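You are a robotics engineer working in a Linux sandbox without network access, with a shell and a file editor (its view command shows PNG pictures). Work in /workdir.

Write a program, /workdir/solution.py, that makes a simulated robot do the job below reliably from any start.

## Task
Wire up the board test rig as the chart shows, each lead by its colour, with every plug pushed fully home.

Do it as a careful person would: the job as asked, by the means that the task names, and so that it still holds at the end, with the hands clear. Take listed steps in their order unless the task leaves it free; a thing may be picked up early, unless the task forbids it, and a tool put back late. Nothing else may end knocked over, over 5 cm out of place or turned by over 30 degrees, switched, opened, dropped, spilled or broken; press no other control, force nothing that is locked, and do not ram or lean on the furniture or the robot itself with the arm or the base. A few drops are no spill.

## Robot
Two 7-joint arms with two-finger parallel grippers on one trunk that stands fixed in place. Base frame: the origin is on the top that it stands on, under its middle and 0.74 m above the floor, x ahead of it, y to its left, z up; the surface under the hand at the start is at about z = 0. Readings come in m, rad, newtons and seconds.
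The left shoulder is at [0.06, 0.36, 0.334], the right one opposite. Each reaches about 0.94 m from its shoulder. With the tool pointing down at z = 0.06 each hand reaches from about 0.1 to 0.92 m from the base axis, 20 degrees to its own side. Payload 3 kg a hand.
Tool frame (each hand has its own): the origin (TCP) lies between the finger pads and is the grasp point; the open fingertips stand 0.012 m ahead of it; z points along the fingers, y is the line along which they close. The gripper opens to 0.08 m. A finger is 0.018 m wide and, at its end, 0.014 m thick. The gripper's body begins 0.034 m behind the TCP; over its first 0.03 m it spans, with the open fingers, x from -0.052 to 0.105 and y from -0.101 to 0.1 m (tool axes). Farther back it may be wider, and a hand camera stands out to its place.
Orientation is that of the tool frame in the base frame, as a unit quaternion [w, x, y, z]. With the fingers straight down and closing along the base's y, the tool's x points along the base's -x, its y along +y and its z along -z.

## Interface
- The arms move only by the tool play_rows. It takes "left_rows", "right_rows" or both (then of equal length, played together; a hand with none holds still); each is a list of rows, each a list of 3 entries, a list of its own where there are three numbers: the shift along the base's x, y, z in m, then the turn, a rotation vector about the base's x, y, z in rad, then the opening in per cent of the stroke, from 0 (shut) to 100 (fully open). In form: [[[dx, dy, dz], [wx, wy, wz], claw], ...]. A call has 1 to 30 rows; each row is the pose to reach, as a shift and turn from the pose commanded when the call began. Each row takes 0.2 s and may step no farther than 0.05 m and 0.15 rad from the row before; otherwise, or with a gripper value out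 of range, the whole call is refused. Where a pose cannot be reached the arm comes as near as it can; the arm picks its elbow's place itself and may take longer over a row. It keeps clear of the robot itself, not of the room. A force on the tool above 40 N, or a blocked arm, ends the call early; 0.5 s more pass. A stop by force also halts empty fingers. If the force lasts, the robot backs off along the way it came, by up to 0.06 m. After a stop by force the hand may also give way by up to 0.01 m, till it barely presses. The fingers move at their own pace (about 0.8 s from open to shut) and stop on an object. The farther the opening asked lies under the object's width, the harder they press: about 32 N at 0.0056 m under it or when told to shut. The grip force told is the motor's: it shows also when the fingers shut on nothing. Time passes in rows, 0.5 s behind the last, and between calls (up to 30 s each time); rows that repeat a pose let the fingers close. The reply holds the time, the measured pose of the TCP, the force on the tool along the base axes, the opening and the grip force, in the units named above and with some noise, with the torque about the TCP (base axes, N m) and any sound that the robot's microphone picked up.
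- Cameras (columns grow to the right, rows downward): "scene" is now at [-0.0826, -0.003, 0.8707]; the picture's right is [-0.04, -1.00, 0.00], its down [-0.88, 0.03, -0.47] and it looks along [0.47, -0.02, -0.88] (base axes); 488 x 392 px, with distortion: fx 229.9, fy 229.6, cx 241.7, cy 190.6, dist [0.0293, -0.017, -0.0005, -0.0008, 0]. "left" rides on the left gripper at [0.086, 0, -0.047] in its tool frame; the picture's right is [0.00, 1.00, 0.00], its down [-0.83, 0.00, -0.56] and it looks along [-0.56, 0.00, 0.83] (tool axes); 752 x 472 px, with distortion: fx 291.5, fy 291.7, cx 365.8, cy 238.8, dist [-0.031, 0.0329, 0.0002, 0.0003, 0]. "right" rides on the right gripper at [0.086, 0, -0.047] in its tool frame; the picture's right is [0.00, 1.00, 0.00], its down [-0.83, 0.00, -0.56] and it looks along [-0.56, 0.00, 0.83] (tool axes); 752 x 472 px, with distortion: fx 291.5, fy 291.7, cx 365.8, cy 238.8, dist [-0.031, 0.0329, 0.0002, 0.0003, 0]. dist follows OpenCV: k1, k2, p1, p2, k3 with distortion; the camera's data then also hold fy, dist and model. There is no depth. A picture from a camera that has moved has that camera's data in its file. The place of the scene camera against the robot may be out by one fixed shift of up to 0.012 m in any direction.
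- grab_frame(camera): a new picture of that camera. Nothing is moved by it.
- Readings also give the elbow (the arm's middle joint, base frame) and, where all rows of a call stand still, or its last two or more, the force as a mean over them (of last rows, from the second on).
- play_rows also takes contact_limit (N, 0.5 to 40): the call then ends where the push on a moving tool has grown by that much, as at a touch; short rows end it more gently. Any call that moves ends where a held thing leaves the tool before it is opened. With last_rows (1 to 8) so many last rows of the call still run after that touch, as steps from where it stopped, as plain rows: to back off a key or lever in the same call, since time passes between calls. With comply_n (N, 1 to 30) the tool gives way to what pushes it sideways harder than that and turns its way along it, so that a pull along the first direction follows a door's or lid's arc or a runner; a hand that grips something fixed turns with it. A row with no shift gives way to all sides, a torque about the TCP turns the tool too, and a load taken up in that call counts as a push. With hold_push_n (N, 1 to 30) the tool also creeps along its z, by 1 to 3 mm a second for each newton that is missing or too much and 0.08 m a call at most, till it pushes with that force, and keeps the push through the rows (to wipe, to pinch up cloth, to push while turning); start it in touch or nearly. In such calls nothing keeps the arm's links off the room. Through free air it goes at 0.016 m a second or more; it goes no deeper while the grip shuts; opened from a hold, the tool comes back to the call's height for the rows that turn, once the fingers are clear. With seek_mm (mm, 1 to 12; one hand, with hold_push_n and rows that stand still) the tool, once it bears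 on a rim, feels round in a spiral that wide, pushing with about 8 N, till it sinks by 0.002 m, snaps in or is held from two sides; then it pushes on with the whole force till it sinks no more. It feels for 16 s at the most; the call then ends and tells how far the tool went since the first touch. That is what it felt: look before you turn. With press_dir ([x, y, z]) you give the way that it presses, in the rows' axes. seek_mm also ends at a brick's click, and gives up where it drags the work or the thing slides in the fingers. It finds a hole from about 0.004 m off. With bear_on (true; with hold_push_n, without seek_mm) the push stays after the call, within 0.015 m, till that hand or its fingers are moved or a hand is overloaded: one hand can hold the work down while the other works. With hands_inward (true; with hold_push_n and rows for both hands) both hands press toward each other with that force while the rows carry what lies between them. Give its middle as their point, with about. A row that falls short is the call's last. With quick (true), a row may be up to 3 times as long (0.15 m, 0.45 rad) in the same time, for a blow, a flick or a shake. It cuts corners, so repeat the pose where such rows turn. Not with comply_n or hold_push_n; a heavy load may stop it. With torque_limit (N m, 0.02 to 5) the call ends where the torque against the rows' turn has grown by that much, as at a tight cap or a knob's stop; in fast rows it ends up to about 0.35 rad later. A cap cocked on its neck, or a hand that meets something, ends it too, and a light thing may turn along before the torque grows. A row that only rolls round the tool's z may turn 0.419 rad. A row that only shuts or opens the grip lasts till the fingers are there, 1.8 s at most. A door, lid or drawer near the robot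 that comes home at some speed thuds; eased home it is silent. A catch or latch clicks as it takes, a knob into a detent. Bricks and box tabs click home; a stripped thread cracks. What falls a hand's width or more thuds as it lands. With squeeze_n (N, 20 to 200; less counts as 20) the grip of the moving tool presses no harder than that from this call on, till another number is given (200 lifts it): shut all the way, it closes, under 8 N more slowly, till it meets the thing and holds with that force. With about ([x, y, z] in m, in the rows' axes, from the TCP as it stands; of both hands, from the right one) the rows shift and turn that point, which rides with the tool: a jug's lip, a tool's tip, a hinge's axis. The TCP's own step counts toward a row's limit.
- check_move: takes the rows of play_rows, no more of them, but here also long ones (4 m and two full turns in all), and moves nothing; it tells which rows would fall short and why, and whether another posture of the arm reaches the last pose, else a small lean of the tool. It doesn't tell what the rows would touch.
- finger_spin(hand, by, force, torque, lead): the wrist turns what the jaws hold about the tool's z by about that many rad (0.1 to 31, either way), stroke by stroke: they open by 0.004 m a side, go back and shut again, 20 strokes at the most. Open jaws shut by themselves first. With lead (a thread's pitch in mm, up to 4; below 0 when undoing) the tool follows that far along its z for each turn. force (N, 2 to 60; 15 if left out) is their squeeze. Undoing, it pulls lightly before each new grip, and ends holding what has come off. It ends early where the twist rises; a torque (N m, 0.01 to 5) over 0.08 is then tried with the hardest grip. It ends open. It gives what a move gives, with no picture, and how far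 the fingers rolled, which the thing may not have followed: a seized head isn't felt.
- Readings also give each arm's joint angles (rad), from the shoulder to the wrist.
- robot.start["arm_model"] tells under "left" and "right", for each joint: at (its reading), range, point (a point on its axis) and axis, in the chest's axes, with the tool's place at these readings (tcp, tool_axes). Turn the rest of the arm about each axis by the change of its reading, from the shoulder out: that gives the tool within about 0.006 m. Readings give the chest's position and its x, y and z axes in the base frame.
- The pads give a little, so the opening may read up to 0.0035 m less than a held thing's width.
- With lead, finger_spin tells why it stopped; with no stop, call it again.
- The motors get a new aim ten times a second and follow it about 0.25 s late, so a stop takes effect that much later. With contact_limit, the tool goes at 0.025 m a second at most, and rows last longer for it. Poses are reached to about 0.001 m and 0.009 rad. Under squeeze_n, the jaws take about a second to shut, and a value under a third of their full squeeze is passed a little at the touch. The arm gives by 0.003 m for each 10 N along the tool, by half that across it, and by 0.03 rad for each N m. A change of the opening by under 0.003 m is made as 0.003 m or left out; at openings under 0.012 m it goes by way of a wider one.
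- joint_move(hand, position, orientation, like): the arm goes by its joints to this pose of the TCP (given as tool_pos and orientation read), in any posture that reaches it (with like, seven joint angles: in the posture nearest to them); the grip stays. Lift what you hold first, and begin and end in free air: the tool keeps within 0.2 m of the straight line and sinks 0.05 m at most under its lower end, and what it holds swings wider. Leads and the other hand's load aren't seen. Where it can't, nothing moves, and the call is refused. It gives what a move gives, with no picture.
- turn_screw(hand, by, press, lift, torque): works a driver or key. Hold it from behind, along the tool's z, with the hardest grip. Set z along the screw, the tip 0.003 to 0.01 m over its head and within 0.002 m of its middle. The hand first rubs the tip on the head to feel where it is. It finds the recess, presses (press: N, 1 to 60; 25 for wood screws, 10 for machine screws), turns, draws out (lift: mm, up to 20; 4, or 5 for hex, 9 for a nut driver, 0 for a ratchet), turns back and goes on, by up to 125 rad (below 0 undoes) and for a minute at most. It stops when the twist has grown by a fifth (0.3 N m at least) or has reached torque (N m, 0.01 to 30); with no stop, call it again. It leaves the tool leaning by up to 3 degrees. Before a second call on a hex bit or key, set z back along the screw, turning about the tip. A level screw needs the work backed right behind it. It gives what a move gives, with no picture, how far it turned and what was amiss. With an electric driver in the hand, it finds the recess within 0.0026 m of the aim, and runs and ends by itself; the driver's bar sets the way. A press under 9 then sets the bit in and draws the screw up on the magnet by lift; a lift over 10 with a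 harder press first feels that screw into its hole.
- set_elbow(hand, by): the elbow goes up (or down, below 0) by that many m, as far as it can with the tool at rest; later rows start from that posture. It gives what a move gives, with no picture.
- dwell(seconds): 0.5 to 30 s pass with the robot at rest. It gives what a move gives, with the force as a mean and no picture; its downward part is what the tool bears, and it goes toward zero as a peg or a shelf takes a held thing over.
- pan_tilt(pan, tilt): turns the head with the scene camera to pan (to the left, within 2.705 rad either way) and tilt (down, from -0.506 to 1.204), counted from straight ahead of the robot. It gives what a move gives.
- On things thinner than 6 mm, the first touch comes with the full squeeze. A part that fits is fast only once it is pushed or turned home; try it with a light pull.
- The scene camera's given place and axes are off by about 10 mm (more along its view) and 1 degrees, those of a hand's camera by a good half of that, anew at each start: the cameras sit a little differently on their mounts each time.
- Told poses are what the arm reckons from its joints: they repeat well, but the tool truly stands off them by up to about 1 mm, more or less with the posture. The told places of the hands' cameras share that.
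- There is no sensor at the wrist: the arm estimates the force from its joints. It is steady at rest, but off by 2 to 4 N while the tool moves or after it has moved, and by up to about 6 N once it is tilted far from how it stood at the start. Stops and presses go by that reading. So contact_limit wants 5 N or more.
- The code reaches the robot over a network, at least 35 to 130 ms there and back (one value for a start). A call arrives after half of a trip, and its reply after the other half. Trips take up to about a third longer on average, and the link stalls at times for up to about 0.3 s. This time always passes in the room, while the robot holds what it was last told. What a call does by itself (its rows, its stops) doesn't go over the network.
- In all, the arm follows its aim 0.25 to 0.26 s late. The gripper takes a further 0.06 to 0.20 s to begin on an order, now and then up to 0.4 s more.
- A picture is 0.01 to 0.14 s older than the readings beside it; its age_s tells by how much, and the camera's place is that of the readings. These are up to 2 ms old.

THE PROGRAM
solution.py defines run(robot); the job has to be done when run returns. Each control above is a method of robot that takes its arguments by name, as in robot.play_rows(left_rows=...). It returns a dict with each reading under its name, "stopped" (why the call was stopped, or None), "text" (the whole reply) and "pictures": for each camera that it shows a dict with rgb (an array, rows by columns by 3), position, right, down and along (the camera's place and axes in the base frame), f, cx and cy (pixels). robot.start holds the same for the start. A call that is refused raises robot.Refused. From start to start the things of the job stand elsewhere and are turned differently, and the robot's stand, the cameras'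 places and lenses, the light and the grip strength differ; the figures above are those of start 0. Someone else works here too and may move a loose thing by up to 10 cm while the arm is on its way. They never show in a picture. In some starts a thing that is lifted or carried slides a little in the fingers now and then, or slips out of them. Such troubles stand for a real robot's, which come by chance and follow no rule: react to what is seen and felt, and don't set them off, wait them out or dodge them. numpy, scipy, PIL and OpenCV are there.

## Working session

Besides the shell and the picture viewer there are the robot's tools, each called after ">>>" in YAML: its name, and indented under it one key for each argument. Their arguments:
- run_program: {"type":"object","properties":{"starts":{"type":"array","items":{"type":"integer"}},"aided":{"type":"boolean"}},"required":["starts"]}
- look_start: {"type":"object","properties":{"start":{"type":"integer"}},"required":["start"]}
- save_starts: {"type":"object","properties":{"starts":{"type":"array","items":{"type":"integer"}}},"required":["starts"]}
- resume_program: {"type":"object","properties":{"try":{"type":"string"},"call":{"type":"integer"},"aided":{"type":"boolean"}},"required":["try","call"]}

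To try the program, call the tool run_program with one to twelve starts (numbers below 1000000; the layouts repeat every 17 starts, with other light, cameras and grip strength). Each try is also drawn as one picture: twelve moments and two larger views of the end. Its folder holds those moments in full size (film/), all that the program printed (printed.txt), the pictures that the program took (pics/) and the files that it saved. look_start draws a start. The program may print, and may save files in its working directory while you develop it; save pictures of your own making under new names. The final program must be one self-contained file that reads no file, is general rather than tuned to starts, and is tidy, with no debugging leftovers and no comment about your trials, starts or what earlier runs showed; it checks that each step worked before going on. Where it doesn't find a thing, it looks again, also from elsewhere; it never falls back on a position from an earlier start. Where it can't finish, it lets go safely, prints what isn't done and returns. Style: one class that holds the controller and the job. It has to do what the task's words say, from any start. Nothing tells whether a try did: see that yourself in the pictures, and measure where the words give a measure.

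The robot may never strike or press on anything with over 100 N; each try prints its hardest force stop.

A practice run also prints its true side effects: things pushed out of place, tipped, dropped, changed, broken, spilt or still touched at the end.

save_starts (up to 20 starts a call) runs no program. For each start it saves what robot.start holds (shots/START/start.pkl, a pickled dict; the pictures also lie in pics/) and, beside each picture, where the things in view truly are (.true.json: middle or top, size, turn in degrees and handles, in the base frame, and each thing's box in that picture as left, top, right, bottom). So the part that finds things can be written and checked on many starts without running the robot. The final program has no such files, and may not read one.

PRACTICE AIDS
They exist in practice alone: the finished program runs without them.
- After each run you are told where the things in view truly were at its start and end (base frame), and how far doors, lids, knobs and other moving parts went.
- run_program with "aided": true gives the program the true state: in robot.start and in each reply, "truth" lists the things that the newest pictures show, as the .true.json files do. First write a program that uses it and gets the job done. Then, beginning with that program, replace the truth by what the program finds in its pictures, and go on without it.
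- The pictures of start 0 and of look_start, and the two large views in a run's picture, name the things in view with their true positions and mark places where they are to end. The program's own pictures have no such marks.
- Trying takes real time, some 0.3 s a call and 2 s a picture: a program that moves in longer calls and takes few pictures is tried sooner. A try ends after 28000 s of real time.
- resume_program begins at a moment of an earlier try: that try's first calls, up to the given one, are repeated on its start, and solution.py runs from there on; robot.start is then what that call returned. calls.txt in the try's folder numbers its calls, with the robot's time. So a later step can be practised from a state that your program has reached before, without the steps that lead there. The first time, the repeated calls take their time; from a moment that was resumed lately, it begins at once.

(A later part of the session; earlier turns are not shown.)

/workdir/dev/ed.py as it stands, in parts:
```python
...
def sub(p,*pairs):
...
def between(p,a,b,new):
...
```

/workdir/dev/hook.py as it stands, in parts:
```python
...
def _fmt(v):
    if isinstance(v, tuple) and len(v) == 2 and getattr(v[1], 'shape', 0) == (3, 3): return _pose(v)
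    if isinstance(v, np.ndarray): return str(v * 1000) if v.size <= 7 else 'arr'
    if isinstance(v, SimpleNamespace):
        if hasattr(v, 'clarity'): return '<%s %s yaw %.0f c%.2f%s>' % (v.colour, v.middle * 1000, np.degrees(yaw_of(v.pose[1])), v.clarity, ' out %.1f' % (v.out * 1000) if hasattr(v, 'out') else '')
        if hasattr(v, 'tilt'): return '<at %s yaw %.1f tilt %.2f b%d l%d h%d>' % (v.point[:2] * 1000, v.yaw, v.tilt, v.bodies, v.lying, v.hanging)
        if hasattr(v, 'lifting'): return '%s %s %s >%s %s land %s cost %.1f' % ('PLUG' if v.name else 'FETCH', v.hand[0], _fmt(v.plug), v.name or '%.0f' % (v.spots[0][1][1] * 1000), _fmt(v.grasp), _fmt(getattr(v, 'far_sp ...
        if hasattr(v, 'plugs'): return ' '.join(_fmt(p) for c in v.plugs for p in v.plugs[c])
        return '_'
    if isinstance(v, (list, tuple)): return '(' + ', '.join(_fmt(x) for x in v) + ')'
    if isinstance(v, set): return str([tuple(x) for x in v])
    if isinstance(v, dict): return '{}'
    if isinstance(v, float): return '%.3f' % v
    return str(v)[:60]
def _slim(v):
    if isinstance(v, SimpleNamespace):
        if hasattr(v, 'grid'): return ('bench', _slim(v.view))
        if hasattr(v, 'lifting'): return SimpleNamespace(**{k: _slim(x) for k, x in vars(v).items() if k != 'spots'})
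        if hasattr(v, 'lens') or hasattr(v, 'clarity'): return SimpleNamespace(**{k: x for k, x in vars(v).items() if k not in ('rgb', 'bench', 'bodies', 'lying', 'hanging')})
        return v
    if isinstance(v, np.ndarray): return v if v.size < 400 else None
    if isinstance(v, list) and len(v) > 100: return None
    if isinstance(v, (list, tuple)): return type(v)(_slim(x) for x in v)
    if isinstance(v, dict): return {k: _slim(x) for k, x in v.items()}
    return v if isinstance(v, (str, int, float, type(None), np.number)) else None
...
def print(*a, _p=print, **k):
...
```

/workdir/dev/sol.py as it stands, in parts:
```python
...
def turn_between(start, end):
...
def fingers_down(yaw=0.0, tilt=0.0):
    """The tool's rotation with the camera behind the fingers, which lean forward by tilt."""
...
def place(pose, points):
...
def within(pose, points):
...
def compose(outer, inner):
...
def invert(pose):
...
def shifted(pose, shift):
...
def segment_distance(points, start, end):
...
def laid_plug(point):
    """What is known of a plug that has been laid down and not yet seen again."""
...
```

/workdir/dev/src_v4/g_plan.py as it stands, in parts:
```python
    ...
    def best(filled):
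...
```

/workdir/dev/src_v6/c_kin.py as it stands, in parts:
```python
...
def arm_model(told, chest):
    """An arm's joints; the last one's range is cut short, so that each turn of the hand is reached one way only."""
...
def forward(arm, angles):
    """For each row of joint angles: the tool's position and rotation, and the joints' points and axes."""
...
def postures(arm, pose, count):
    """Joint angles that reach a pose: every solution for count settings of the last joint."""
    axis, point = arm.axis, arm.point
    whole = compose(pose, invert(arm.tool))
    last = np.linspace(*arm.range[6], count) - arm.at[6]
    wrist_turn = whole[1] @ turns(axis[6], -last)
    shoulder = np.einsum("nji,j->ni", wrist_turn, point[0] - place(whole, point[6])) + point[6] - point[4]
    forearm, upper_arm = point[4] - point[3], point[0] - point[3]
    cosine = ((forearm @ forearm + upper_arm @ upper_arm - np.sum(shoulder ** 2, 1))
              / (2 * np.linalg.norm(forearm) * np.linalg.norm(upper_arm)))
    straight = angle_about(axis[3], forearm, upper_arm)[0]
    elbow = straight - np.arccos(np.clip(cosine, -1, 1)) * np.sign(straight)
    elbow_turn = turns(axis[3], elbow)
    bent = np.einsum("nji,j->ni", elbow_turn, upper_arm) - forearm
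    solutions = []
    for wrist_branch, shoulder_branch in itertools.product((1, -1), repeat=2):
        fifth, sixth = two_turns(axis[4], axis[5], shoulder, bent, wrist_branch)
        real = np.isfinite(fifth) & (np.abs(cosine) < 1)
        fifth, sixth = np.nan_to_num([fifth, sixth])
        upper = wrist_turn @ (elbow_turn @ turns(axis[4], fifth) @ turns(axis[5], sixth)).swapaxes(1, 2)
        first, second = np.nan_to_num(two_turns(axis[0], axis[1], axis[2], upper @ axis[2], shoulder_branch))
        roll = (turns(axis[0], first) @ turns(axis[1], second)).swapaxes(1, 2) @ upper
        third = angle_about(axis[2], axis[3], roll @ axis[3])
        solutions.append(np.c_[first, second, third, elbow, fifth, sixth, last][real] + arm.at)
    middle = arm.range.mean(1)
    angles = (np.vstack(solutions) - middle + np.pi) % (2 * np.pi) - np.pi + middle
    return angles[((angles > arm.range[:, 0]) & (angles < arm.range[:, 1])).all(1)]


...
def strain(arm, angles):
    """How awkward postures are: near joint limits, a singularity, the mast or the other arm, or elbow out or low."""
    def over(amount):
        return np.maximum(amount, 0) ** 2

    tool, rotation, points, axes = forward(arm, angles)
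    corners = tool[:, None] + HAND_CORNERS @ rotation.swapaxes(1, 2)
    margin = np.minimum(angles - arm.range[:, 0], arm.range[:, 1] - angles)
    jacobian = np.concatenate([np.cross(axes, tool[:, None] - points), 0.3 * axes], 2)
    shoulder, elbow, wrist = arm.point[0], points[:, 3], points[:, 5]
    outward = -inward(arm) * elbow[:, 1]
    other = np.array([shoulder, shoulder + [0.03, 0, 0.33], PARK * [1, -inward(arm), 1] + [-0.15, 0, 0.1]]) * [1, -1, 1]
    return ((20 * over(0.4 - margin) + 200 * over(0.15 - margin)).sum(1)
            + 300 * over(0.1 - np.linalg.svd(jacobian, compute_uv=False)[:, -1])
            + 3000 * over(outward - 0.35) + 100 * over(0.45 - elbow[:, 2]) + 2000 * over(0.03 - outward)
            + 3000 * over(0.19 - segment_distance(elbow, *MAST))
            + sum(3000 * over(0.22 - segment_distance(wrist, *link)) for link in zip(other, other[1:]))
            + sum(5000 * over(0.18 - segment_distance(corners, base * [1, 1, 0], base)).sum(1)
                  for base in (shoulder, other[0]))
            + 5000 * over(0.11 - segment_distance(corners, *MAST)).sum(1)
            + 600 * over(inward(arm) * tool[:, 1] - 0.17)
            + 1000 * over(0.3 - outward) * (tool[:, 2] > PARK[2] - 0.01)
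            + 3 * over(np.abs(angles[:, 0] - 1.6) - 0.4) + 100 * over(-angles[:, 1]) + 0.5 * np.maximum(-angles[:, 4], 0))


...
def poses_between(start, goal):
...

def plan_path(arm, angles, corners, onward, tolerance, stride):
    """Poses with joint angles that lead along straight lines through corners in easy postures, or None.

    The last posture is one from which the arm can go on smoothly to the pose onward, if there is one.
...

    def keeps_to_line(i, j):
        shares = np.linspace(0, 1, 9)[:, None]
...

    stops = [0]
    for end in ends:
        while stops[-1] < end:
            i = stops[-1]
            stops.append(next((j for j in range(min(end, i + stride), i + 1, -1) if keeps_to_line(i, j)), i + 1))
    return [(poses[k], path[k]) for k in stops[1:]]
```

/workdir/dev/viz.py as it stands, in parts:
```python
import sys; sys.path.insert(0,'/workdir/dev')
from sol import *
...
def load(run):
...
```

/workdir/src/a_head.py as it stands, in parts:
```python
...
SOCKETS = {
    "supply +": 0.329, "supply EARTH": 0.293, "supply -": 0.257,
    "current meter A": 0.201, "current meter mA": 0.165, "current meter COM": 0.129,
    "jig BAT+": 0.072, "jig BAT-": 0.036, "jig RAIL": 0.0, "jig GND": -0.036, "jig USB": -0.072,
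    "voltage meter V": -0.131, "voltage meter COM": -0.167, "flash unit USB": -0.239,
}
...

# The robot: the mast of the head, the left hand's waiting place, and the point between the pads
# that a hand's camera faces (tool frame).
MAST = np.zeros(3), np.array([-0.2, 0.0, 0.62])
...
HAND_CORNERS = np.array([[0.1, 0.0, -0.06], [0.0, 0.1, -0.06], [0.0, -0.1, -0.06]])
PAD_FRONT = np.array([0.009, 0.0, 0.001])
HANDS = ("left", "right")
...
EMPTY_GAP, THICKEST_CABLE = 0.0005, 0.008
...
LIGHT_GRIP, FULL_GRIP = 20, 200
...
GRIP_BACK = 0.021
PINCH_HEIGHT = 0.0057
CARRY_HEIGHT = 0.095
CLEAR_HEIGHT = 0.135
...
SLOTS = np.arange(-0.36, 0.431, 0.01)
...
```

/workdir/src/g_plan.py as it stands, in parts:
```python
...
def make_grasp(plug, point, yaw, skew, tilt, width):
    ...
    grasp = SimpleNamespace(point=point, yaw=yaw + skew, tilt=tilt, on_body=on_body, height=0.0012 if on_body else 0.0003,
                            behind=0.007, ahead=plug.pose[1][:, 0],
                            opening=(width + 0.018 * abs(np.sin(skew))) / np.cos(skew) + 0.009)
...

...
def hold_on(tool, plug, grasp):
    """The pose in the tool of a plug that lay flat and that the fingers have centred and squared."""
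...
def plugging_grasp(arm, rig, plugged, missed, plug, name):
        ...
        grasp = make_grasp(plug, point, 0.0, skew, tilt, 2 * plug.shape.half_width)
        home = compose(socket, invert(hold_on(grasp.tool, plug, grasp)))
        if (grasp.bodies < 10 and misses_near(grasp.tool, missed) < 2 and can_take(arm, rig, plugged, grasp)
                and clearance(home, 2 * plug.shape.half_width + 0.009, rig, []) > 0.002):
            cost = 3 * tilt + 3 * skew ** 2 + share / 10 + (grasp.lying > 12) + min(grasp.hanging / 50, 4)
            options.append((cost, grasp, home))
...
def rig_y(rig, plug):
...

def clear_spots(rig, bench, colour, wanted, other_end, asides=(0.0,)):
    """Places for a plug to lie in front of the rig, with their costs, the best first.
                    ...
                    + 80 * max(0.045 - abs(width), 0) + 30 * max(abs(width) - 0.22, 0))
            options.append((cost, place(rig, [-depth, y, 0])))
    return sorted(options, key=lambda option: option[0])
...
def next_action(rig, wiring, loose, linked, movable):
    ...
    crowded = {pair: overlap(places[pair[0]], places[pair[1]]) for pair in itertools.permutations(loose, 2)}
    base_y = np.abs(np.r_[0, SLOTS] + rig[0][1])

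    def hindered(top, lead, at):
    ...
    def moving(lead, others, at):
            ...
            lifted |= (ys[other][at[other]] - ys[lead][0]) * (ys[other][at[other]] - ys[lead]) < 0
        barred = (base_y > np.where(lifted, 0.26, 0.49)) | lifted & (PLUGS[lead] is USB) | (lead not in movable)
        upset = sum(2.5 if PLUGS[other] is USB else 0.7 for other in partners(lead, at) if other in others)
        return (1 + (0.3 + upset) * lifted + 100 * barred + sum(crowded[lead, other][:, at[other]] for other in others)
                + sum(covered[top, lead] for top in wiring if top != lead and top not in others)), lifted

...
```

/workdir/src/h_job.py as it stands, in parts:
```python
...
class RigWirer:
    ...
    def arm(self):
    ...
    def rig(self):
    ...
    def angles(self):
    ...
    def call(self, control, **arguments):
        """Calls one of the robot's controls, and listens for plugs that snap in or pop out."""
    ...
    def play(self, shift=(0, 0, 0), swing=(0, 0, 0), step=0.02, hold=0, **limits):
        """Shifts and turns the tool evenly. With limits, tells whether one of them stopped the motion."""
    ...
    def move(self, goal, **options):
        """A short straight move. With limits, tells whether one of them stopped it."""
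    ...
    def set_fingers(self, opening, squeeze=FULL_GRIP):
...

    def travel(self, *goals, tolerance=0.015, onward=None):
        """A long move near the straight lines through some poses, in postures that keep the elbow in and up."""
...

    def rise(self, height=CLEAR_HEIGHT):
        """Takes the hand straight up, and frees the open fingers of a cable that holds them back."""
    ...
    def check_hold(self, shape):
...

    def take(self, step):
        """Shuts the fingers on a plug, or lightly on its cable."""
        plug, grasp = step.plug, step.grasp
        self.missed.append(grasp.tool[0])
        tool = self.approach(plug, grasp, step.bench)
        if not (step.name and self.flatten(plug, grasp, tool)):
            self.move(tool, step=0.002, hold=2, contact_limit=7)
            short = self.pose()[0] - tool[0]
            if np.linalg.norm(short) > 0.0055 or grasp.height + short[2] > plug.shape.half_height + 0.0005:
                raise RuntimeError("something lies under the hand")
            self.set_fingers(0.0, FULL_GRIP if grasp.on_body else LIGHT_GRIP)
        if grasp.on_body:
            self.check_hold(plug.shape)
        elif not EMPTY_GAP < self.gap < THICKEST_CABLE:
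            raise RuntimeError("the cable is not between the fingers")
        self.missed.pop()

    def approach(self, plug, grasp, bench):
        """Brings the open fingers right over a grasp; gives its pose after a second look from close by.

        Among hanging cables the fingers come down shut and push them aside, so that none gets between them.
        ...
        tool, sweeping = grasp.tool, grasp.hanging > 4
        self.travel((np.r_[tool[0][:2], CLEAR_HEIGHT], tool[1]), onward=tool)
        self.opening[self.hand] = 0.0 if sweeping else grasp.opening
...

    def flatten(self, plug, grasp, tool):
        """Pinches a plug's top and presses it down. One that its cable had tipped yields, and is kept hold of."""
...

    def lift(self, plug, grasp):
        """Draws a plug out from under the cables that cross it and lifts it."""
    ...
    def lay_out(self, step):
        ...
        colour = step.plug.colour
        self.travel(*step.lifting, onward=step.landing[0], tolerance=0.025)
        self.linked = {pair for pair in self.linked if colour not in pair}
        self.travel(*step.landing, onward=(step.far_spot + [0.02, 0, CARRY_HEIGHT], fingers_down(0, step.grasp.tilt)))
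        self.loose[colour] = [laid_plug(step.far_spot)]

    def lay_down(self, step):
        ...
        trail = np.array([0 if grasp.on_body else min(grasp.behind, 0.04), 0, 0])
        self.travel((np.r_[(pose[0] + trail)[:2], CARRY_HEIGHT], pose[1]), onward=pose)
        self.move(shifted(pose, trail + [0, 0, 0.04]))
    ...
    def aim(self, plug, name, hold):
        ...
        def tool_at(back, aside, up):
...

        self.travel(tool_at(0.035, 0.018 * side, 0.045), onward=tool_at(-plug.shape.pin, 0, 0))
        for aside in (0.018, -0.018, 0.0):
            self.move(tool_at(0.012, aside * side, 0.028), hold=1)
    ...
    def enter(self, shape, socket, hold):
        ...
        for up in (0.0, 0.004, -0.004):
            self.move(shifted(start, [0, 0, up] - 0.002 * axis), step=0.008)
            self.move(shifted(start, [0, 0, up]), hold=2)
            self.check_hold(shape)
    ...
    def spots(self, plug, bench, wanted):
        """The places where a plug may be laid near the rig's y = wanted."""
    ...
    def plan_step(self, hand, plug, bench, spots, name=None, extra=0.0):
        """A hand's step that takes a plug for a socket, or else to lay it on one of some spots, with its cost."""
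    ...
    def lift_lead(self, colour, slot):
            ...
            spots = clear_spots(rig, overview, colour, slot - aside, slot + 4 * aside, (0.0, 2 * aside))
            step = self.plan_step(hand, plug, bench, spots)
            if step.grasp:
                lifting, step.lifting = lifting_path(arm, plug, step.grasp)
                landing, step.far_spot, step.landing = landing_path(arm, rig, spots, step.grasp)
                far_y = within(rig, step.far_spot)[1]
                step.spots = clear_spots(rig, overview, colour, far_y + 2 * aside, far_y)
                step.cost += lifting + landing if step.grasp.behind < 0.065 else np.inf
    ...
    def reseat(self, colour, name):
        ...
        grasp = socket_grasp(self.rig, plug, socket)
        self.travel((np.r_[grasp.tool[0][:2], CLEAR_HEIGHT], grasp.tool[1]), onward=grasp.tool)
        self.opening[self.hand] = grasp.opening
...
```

```bash
cd /workdir; cat > /tmp/e3.py <<'E'
import sys; sys.path.insert(0,'/workdir/dev')
from ed import *
sub('a_head.py',('PINCH_HEIGHT = 0.0057\n',''),
('''PAD_FRONT =''','''BASES = np.array([[0.06, 0.36], [0.06, -0.36]])
PAD_FRONT ='''),
('''# The robot: the mast of the head, the left hand's waiting place, and the point between the pads
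# that a hand's camera faces (tool frame).''','''# The robot: the mast of the head, the left hand's waiting place, a hand's corners, where the arms stand,
# and the point between the pads that a hand's camera faces (tool frame).'''))
sub('c_kin.py',
('''    return angles[((angles > arm.range[:, 0]) & (angles < arm.range[:, 1])).all(1)]
''','''    return angles[(margins(arm, angles) > 0).all(1)]


def margins(arm, angles):
    """How far the joints are from their limits. A forearm that is turned over meets the upper arm sooner."""
    room = np.minimum(angles - arm.range[:, 0], arm.range[:, 1] - angles)
    room[:, 3] -= np.interp(np.abs(angles[:, 4]), (2.1, 2.4, 2.65), (0.0, 0.135, 0.19))
    return room
'''),
('''    margin = np.minimum(angles - arm.range[:, 0], arm.range[:, 1] - angles)
''','''    margin = margins(arm, angles)
'''),
('200 * over(0.15 - margin)).sum(1)','200 * over(0.15 - margin) + 2000 * over(0.05 - margin)).sum(1)'))
between('c_kin.py','def plan_path(','    def keeps_to_line','''def ways_out(arm, angles, position):
    """Easy poses in the open with their joint angles, first those that a cramped arm reaches best."""
    options = []
    for x, z in itertools.product((0.42, 0.5), (0.3, 0.4)):
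        pose = np.array([x, 0.7 * position[1], z]), fingers_down()
        for like in postures(arm, pose, 20):
            way = angles + np.linspace(0.2, 1, 6)[:, None] * (like - angles)
            costs, lowest = strain(arm, way), forward(arm, way)[0][:, 2].min()
            options.append((costs.mean() + costs[-1] + 200 * max(position[2] - lowest, 0), pose, like))
    return [option[1:] for option in sorted(options, key=lambda option: option[0])]


def plan_path(arm, angles, corners, onward, tolerance, gentle):
    """Poses with joint angles that lead along straight lines through corners in easy postures, or None.

    The last posture is one from which the arm can go on smoothly through the poses onward.
    On a gentle path the poses are close together and the posture changes little.
    """
    poses, ends = corners[:1], []
    for start, goal in itertools.pairwise([*corners, *onward]):
        poses += poses_between(start, goal)[1:]
        ends.append(len(poses) - 1)
    last = ends[len(corners) - 2]
    choices, links, totals = [angles[None]], [], np.zeros(1)
    for k in range(1, len(poses)):
        options = postures(arm, poses[k], 240)
        if len(options):
            change = np.sum((options[:, None] - choices[-1]) ** 2, 2)
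            sums = totals + (0.5 * change + 0.3 * change ** 2) * (20 if gentle or k > last else 1)
            totals = sums.min(1) + strain(arm, options) * (2 if k >= last and k in ends else 0.3)
            choices.append(options)
            links.append(sums.argmin(1))
        elif k <= last:
            return None
    index, path = totals.argmin(), [angles] * len(choices)
    for k in range(len(choices) - 1, 0, -1):
        path[k], index = choices[k][index], links[k - 1][index]

''')
sub('c_kin.py',('''    for end in ends:
        while stops[-1] < end:
            i = stops[-1]
            stops.append(next((j for j in range(min(end, i + stride), i + 1, -1) if keeps_to_line(i, j)), i + 1))''',
'''    for end in ends[:len(corners) - 1]:
        while stops[-1] < end:
            i = stops[-1]
            farthest = min(end, i + 2) if gentle else end
            stops.append(next((j for j in range(farthest, i + 1, -1) if keeps_to_line(i, j)), i + 1))'''))

sub('g_plan.py',
('''        home = compose(socket, invert(hold_on(grasp.tool, plug, grasp)))
''','''        home = compose(socket, invert(hold_on(grasp.tool, plug, grasp)))
        home = shifted(home, [0, 0, 0.0012 - grasp.height])
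        grasp.onward = [shifted(grasp.tool, [0, 0, 0.08]), shifted(home, [0, 0, 0.045]), home]
'''),
('''                            behind=0.007, ahead=plug.pose[1][:, 0],''','''                            behind=0.007, ahead=plug.pose[1][:, 0], onward=[],'''),
('''def clear_spots(''','''def cramping(points):
    """By how much plugs at these points lie too near to an arm's base for the hand to take them leaning forward."""
    offsets = (points[..., None, :2] - BASES) * [1, 1.3]
    return np.maximum(0.315 - np.linalg.norm(offsets, axis=-1).min(-1), 0)


def clear_spots('''),
('''            options.append((cost, place(rig, [-depth, y, 0])))''','''            spot = place(rig, [-depth, y, 0])
            options.append((cost + 150 * cramping(spot), spot))'''),
('''    base_y = np.abs(np.r_[0, SLOTS] + rig[0][1])
''','''    slots = place(rig, [[-0.08, y, 0] for y in (0, *SLOTS)])
'''),
('barred = (base_y > np.where','barred = (np.abs(slots[:, 1]) > np.where'),
('''        return (1 + (0.3 + upset) * lifted + 100 * barred + sum(crowded[lead, other][:, at[other]] for other in others)
''','''        return (1 + (0.3 + upset) * lifted + 100 * barred + 100 * cramping(slots)
                + sum(crowded[lead, other][:, at[other]] for other in others)
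'''))

between('h_job.py','    def travel(self','    def rise(self','''    def travel(self, *goals, tolerance=0.015, onward=()):
        """A long move near the straight lines through some poses, in postures that keep the elbow in and up."""
        for cramped in [False] if self.held else [abs(self.angles[4]) > 2.7, True]:
            if cramped:
                any(self.joint_move(*way) for way in ways_out(self.arm, self.angles, self.pose()[0])[:30:5])
            path = plan_path(self.arm, self.angles, [self.pose(), *goals], onward, tolerance, bool(self.held))
            if path and all((self.carry if self.held else self.joint_move)(*stop) for stop in path):
                return
        raise RuntimeError("the way is out of the arm's reach")

    def drive(self, control, **arguments):
        self.state = self.call(control, hand=self.hand, **arguments)
        if self.state["stopped"]:
            raise RuntimeError(self.state["stopped"])

    def joint_move(self, goal, like):
        """Takes the arm to a pose in a given posture, and tells whether the robot found a way."""
        with contextlib.suppress(self.robot.Refused):
            self.drive(self.robot.joint_move, position=goal[0].tolist(), like=like.tolist(),
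                       orientation=np.roll(Rotation.from_matrix(goal[1]).as_quat(), 1).tolist())
            return True
        return False

    def carry(self, goal, like):
        """A slow move that ends as soon as the held lead pulls. An arm that strays from its posture is set right."""
        position, rotation = self.pose()
        if self.play(goal[0] - position, turn_between(rotation, goal[1]), step=0.01, contact_limit=10):
            raise RuntimeError("the lead is caught or has left the fingers")
        arrived = np.linalg.norm(self.pose()[0] - goal[0]) < 0.008
        extra = strain(self.arm, self.angles[None])[0] - strain(self.arm, like[None])[0]
        delicate = goal[0][2] > 0.15 or max(like[4], self.angles[4]) > 1.5
        if not arrived or extra > 6 or delicate and np.abs(self.angles - like).max() > 0.3:
            if self.joint_move(goal, like):
                return True
            if extra > 15 and self.angles[1] < 0:
                self.drive(self.robot.set_elbow, by=0.1)
        return arrived

''')
between('h_job.py','    def take(self','    def approach(self','''    def take(self, step):
        """Shuts the fingers on a plug, or lightly on its cable. A plug for a socket is taken higher and flattened."""
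        plug, grasp = step.plug, step.grasp
        self.missed.append(grasp.tool[0])
        height = max(grasp.height, plug.shape.half_height - 0.0018) if step.name else grasp.height
        tool = shifted(self.approach(plug, grasp, step.bench), [0, 0, height - grasp.height])
        self.move(tool, step=0.002, hold=2, contact_limit=7)
        short = self.pose()[0] - tool[0]
        if np.linalg.norm(short) > 0.0055 or height + short[2] > plug.shape.half_height + 0.0005:
            raise RuntimeError("something lies under the hand")
        self.set_fingers(0.0, FULL_GRIP if grasp.on_body and not step.name else LIGHT_GRIP)
        if step.name and self.gap > THICKEST_CABLE:
            self.flatten(height + short[2] + 0.002)
        if grasp.on_body:
            self.check_hold(plug.shape)
        elif not EMPTY_GAP < self.gap < THICKEST_CABLE:
            raise RuntimeError("the cable is not between the fingers")
        self.missed.pop()

''')
between('h_job.py','    def flatten(self','    def lift(self','''    def flatten(self, press):
        """Presses a lightly held plug onto the bench, since its cable may have tipped it, and then grips it hard."""
        top = self.pose()[0][2]
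        self.play([0, 0, -press], step=0.002, hold=2)
        self.set_fingers(0.0)
        self.play([0, 0, press - top + self.pose()[0][2]], hold=1)

    def draw_back(self, grasp):
        """Brings the held plug far enough from the rig to pass up by its knobs and the plugs that are in."""
        x, y, _ = within(self.rig, self.pose()[0])
        crowded = any(abs(SOCKETS[name] - y) < 0.05 + grasp.behind for name in self.plugged)
        room = x + min((0.08 if crowded else 0.055) + grasp.behind, 0.14)
        if room > 0.002:
            self.play(-room * self.rig[1][:, 0] + [0, 0, 0.002], step=0.005, contact_limit=25)

''')
sub('h_job.py',
('''        self.travel((np.r_[tool[0][:2], CLEAR_HEIGHT], tool[1]), onward=tool)''','''        self.travel((np.r_[tool[0][:2], CLEAR_HEIGHT], tool[1]), onward=[tool, *grasp.onward])'''),
('onward=step.landing[0], tol','onward=step.landing[:1], tol'),
('''        self.travel(*step.landing, onward=(step.far_spot + [0.02, 0, CARRY_HEIGHT], fingers_down(0, step.grasp.tilt)))
        self.loose[colour] = [laid_plug(step.far_spot)]
''','''        self.travel(*step.landing, onward=[(step.far_spot + [0.02, 0, CARRY_HEIGHT], fingers_down(0, step.grasp.tilt))])
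        self.loose[colour], step.spots = [laid_plug(step.far_spot)], step.near_spots
'''),
('pose[1]), onward=pose)','pose[1]), onward=[pose])'),
('grasp.tool[1]), onward=grasp.tool)','grasp.tool[1]), onward=[grasp.tool])'),
('''        self.travel(tool_at(0.035, 0.018 * side, 0.045), onward=tool_at(-plug.shape.pin, 0, 0))
        for aside''','''        self.travel((tool_at(0.03, 0.018 * side, 0.045)[0], self.rig[1] @ fingers_down(0, 0.25)),
                    onward=[tool_at(0.012, 0, 0.028), tool_at(-plug.shape.pin, 0, 0)])
        for aside'''),
('''            self.move(shifted(start, [0, 0, up] - 0.002 * axis), step=0.008)
''','''            if self.move(shifted(start, [0, 0, up] - 0.002 * axis), step=0.005, contact_limit=12):
                raise RuntimeError("the plug bumps into something before the socket")
'''),
('''            step = self.plan_step(hand, plug, bench, spots)
            if step.grasp:''','''            step = self.plan_step(hand, plug, bench, spots)
            step.spots = self.spots(plug, bench, rig_y(rig, plug))
            if step.grasp:'''),
('''                step.spots = clear_spots(rig, overview, colour, far_y + 2 * aside, far_y)''','''                step.near_spots = clear_spots(rig, overview, colour, far_y + 2 * aside, far_y)'''),
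)
E
python3 /tmp/e3.py; sed -i "s/for k, x in vars(v).items() if k != 'spots'/for k, x in vars(v).items() if 'spots' not in k/" dev/hook.py; sed -i "s/(v.spots\[0\]\[1\]\[1\] \* 1000)/(getattr(v, 'near_spots', v.spots)[0][1][1] * 1000)/" dev/hook.py; sh dev/mk.sh
cat > dev/t78.py <<'E'
from viz import *
import time
np.set_printoptions(precision=2,suppress=True,linewidth=200)
B,OK=pickle.load(open('/tmp/bound.pkl','rb'))
S=pickle.load(open(glob.glob('/workdir/shots/*/start.pkl')[0],'rb'))
arms={h:arm_model(S['arm_model'][h],np.array(S['chest position'])) for h in HANDS}
for r,n,h,q in [b for b in B if b[3][4]>2.75][::14]:
    p=forward(arms[h],q[None])[0][0]; t=time.time(); pose,like=ways_out(arms[h],q,p)[0]
    way=q+np.linspace(0,1,9)[:,None]*(like-q); T=forward(arms[h],way)
    print(r,n,p,q,'->',pose[0],like,'minz %.2f'%T[0][:,2].min(),'stray %.2f'%segment_distance(T[0],p,pose[0]).max(),'st',strain(arms[h],way).round(0)[::2],'%.1fs'%(time.time()-t))
def show(arm,q,corners,onward,gentle,tol=0.015):
    t=time.time(); path=plan_path(arm,np.array(q),corners,onward,tol,gentle)
    for pose,like in path: print('  ',pose[0],like,'m%.2f'%margins(arm,like[None]).min(),'s%.1f'%strain(arm,like[None])[0])
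    print('%.1fs'%(time.time()-t)); return path[-1][1]
P=lambda x,y,z,yaw=0,t=0:(np.array([x,y,z]),fingers_down(yaw,t))
L,R=arms['left'],arms['right']
print('red supply+'); q=show(L,[1.1,-0.1,-0.5,2.7,0.2,0.9,0.4],[P(.342,.137,.15,0,-.35),P(.282,.115,.135,-.12,.48)],[P(.282,.115,.016,-.12,.48),P(.282,.115,.096,-.12,.48),P(.40,.361,.095,0,.48),P(.40,.361,.05,0,.48)],False)
show(L,[2.3,0.4,-1.,2.7,2.5,-0.1,-1.3],[P(.282,.115,.095,-.12,.48),P(.355,.343,.095,0,.25)],[P(.373,.361,.078,0,.48),P(.40,.361,.05,0,.48)],True)
print('black'); q=show(R,[2,0.5,-1.1,2,0.7,1.3,0.6],[P(.36,.04,.15,0,-.35),P(.297,.035,.135,1.0,.48)],[P(.297,.035,.016,1,.48),P(.297,.035,.096,1,.48),P(.40,.139,.095,0,.48),P(.40,.139,.05,0,.48)],False)
print('lift'); show(R,[2.3,0.7,-1.2,2.5,1.1,0.7,0.2],[P(.328,-.006,.095,0.05,0),P(.24,.011,.17,.8),P(.24,.011,.495,2.1)],[P(.24,.11,.495,2.7)],True,0.025)
print('lift'); show(R,[2.3,0.7,-1.2,2.5,1.1,0.7,0.2],[P(.328,-.006,.095,0.05,0),P(.28,.011,.17,.8),P(.28,.011,.495,2.1)],[P(.24,.11,.495,2.7)],True,0.025)
E
cd dev; python3 t78.py
```

```text
015_start12 466 [0.37 0.24 0.19] [ 2.88  0.24 -2.27  2.65  2.82 -0.28 -2.22] -> [0.5  0.17 0.4 ] [ 1.9   1.13 -2.04  2.08  0.95  1.72 -0.33] minz 0.19 stray 0.12 st [26.  2.  0.  0.  0.] 0.0s
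022_start31 777 [ 0.33 -0.32  0.23] [ 0.85 -0.42 -0.64  2.68  2.85 -0.57 -3.21] -> [ 0.5  -0.22  0.4 ] [ 2.    0.91 -2.07  2.16  0.77  1.54 -0.33] minz 0.19 stray 0.21 st [238.   4.   0.   0.   0.] 0.1s
026_start21 83 [0.34 0.32 0.24] [-0.07 -0.35  0.47  2.67  2.87 -0.57 -1.98] -> [0.5  0.22 0.4 ] [ 2.36  0.54 -2.23  2.2   0.44  1.32 -0.06] minz 0.21 stray 0.19 st [46.  5.  0.  0.  0.] 0.0s
026_start21 300 [0.32 0.15 0.21] [ 2.86  0.29 -1.93  2.58  2.85 -0.41 -1.93] -> [0.5  0.11 0.4 ] [ 2.08  0.84 -1.94  2.02  0.77  1.52 -0.06] minz 0.21 stray 0.12 st [27.  3.  1.  0.  0.] 0.0s
026_start21 1126 [0.28 0.06 0.22] [ 2.6   0.29 -1.44  2.36  2.86 -0.57 -1.72] -> [0.5  0.04 0.4 ] [ 1.94  1.1  -1.92  1.86  1.01  1.73 -0.06] minz 0.22 stray 0.14 st [25.  1.  0.  0.  0.] 0.0s
026_start21 1369 [0.27 0.06 0.22] [ 2.6   0.27 -1.42  2.38  2.85 -0.58 -1.7 ] -> [0.5  0.04 0.4 ] [ 1.94  1.1  -1.92  1.87  1.01  1.73 -0.06] minz 0.22 stray 0.14 st [26.  1.  0.  0.  0.] 0.0s
026_start23 852 [0.44 0.02 0.24] [ 1.6   0.39 -0.76  1.96  2.85 -0.57 -1.99] -> [0.5  0.01 0.4 ] [ 1.87  1.24 -1.96  1.8   1.14  1.85 -0.06] minz 0.24 stray 0.18 st [20.  1.  0.  0.  0.] 0.0s
026_start48 641 [0.33 0.05 0.2 ] [ 1.87  0.44 -0.73  2.01  2.83 -0.58 -1.69] -> [0.5  0.03 0.4 ] [ 1.97  0.82 -1.69  1.72  0.81  1.56  0.21] minz 0.20 stray 0.16 st [19.  1.  0.  0.  0.] 0.0s
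026_start48 1093 [ 0.34 -0.24  0.24] [ 0.78 -0.3  -0.22  2.61  2.86 -0.57 -2.6 ] -> [ 0.5  -0.17  0.4 ] [ 2.21  0.67 -2.05  2.13  0.59  1.4  -0.06] minz 0.21 stray 0.18 st [38.  2.  0.  0.  0.] 0.0s
026_start48 1401 [ 0.3  -0.25  0.22] [ 0.52 -0.28  0.14  2.7   2.86 -0.57 -2.02] -> [ 0.5  -0.17  0.4 ] [ 2.74  0.35 -2.42  2.17  0.24  1.25  0.21] minz 0.21 stray 0.17 st [35.  4.  1.  1.  3.] 0.0s
red supply+
   [0.33 0.13 0.15] [ 2.51  0.51 -1.77  2.7   0.83  0.94  0.02] m0.34 s0.9
   [0.3  0.12 0.14] [ 2.83  0.96 -1.62  2.89  1.38  0.79 -0.11] m0.03 s9.4
   [0.29 0.12 0.14] [ 1.93  0.13 -0.8   2.6   2.5  -0.33 -1.49] m0.24 s2.3
   [0.28 0.12 0.14] [ 2.51  0.33 -1.22  2.67  2.49 -0.22 -1.3 ] m0.21 s2.2
0.2s
   [0.29 0.15 0.1 ] [ 2.34  0.44 -1.11  2.74  2.48 -0.03 -1.28] m0.14 s2.0
   [0.32 0.23 0.1 ] [ 2.28  0.35 -1.3   2.86  2.3   0.05 -1.32] m0.08 s3.6
   [0.34 0.31 0.1 ] [ 2.05  0.21 -1.43  2.9   2.08  0.05 -1.45] m0.14 s2.6
   [0.35 0.34 0.1 ] [ 1.82  0.11 -1.39  2.89  1.9  -0.   -1.45] m0.14 s2.8
0.1s
black
   [0.35 0.04 0.15] [ 1.96  0.47 -1.1   2.25  0.77  1.01  0.23] m0.79 s0.0
   [0.32 0.04 0.14] [ 2.41  0.46 -1.28  2.54  1.12  0.46 -0.47] m0.45 s0.7
   [0.3  0.04 0.14] [ 2.21  0.3  -0.95  2.53  1.88  0.09 -1.51] m0.51 s1.2
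0.2s
lift
   [ 0.3  -0.    0.12] [ 2.5   0.73 -1.4   2.53  1.11  0.83 -0.07] m0.36 s0.8
   [0.27 0.01 0.15] [ 2.69  0.92 -1.55  2.56  1.19  1.03 -0.3 ] m0.17 s2.9
   [0.24 0.01 0.17] [ 2.79  1.3  -1.66  2.56  1.34  1.39 -0.56] m0.07 s5.5
   [0.24 0.01 0.24] [ 2.77  1.42 -1.86  2.51  1.25  1.62 -0.85] m0.09 s4.8
   [0.24 0.01 0.31] [ 2.74  1.38 -2.02  2.42  1.1   1.72 -1.13] m0.12 s3.8
   [0.24 0.01 0.39] [ 2.73  1.28 -2.15  2.29  0.96  1.78 -1.39] m0.14 s3.2
   [0.24 0.01 0.46] [ 2.7   1.18 -2.25  2.13  0.85  1.87 -1.64] m0.17 s2.6
   [0.24 0.01 0.49] [ 2.67  1.13 -2.29  2.03  0.81  1.92 -1.77] m0.19 s2.3
0.1s
lift
   [ 0.31 -0.    0.12] [ 2.45  0.74 -1.38  2.51  1.1   0.83 -0.09] m0.41 s0.6
   [0.3  0.01 0.15] [ 2.59  0.8  -1.51  2.52  1.1   0.93 -0.3 ] m0.28 s1.4
   [0.28 0.01 0.17] [ 2.69  0.86 -1.61  2.53  1.09  1.03 -0.51] m0.17 s2.5
   [0.28 0.01 0.24] [ 2.75  1.04 -1.82  2.48  1.05  1.3  -0.81] m0.11 s3.7
   [0.28 0.01 0.31] [ 2.73  1.13 -1.98  2.38  0.98  1.51 -1.11] m0.14 s3.3
   [0.28 0.01 0.39] [ 2.69  1.13 -2.11  2.25  0.89  1.66 -1.39] m0.17 s2.8
   [0.28 0.01 0.46] [ 2.63  1.09 -2.21  2.09  0.82  1.8  -1.66] m0.23 s2.1
   [0.28 0.01 0.49] [ 2.61  1.04 -2.24  1.99  0.78  1.86 -1.79] m0.25 s1.6
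0.1s
```

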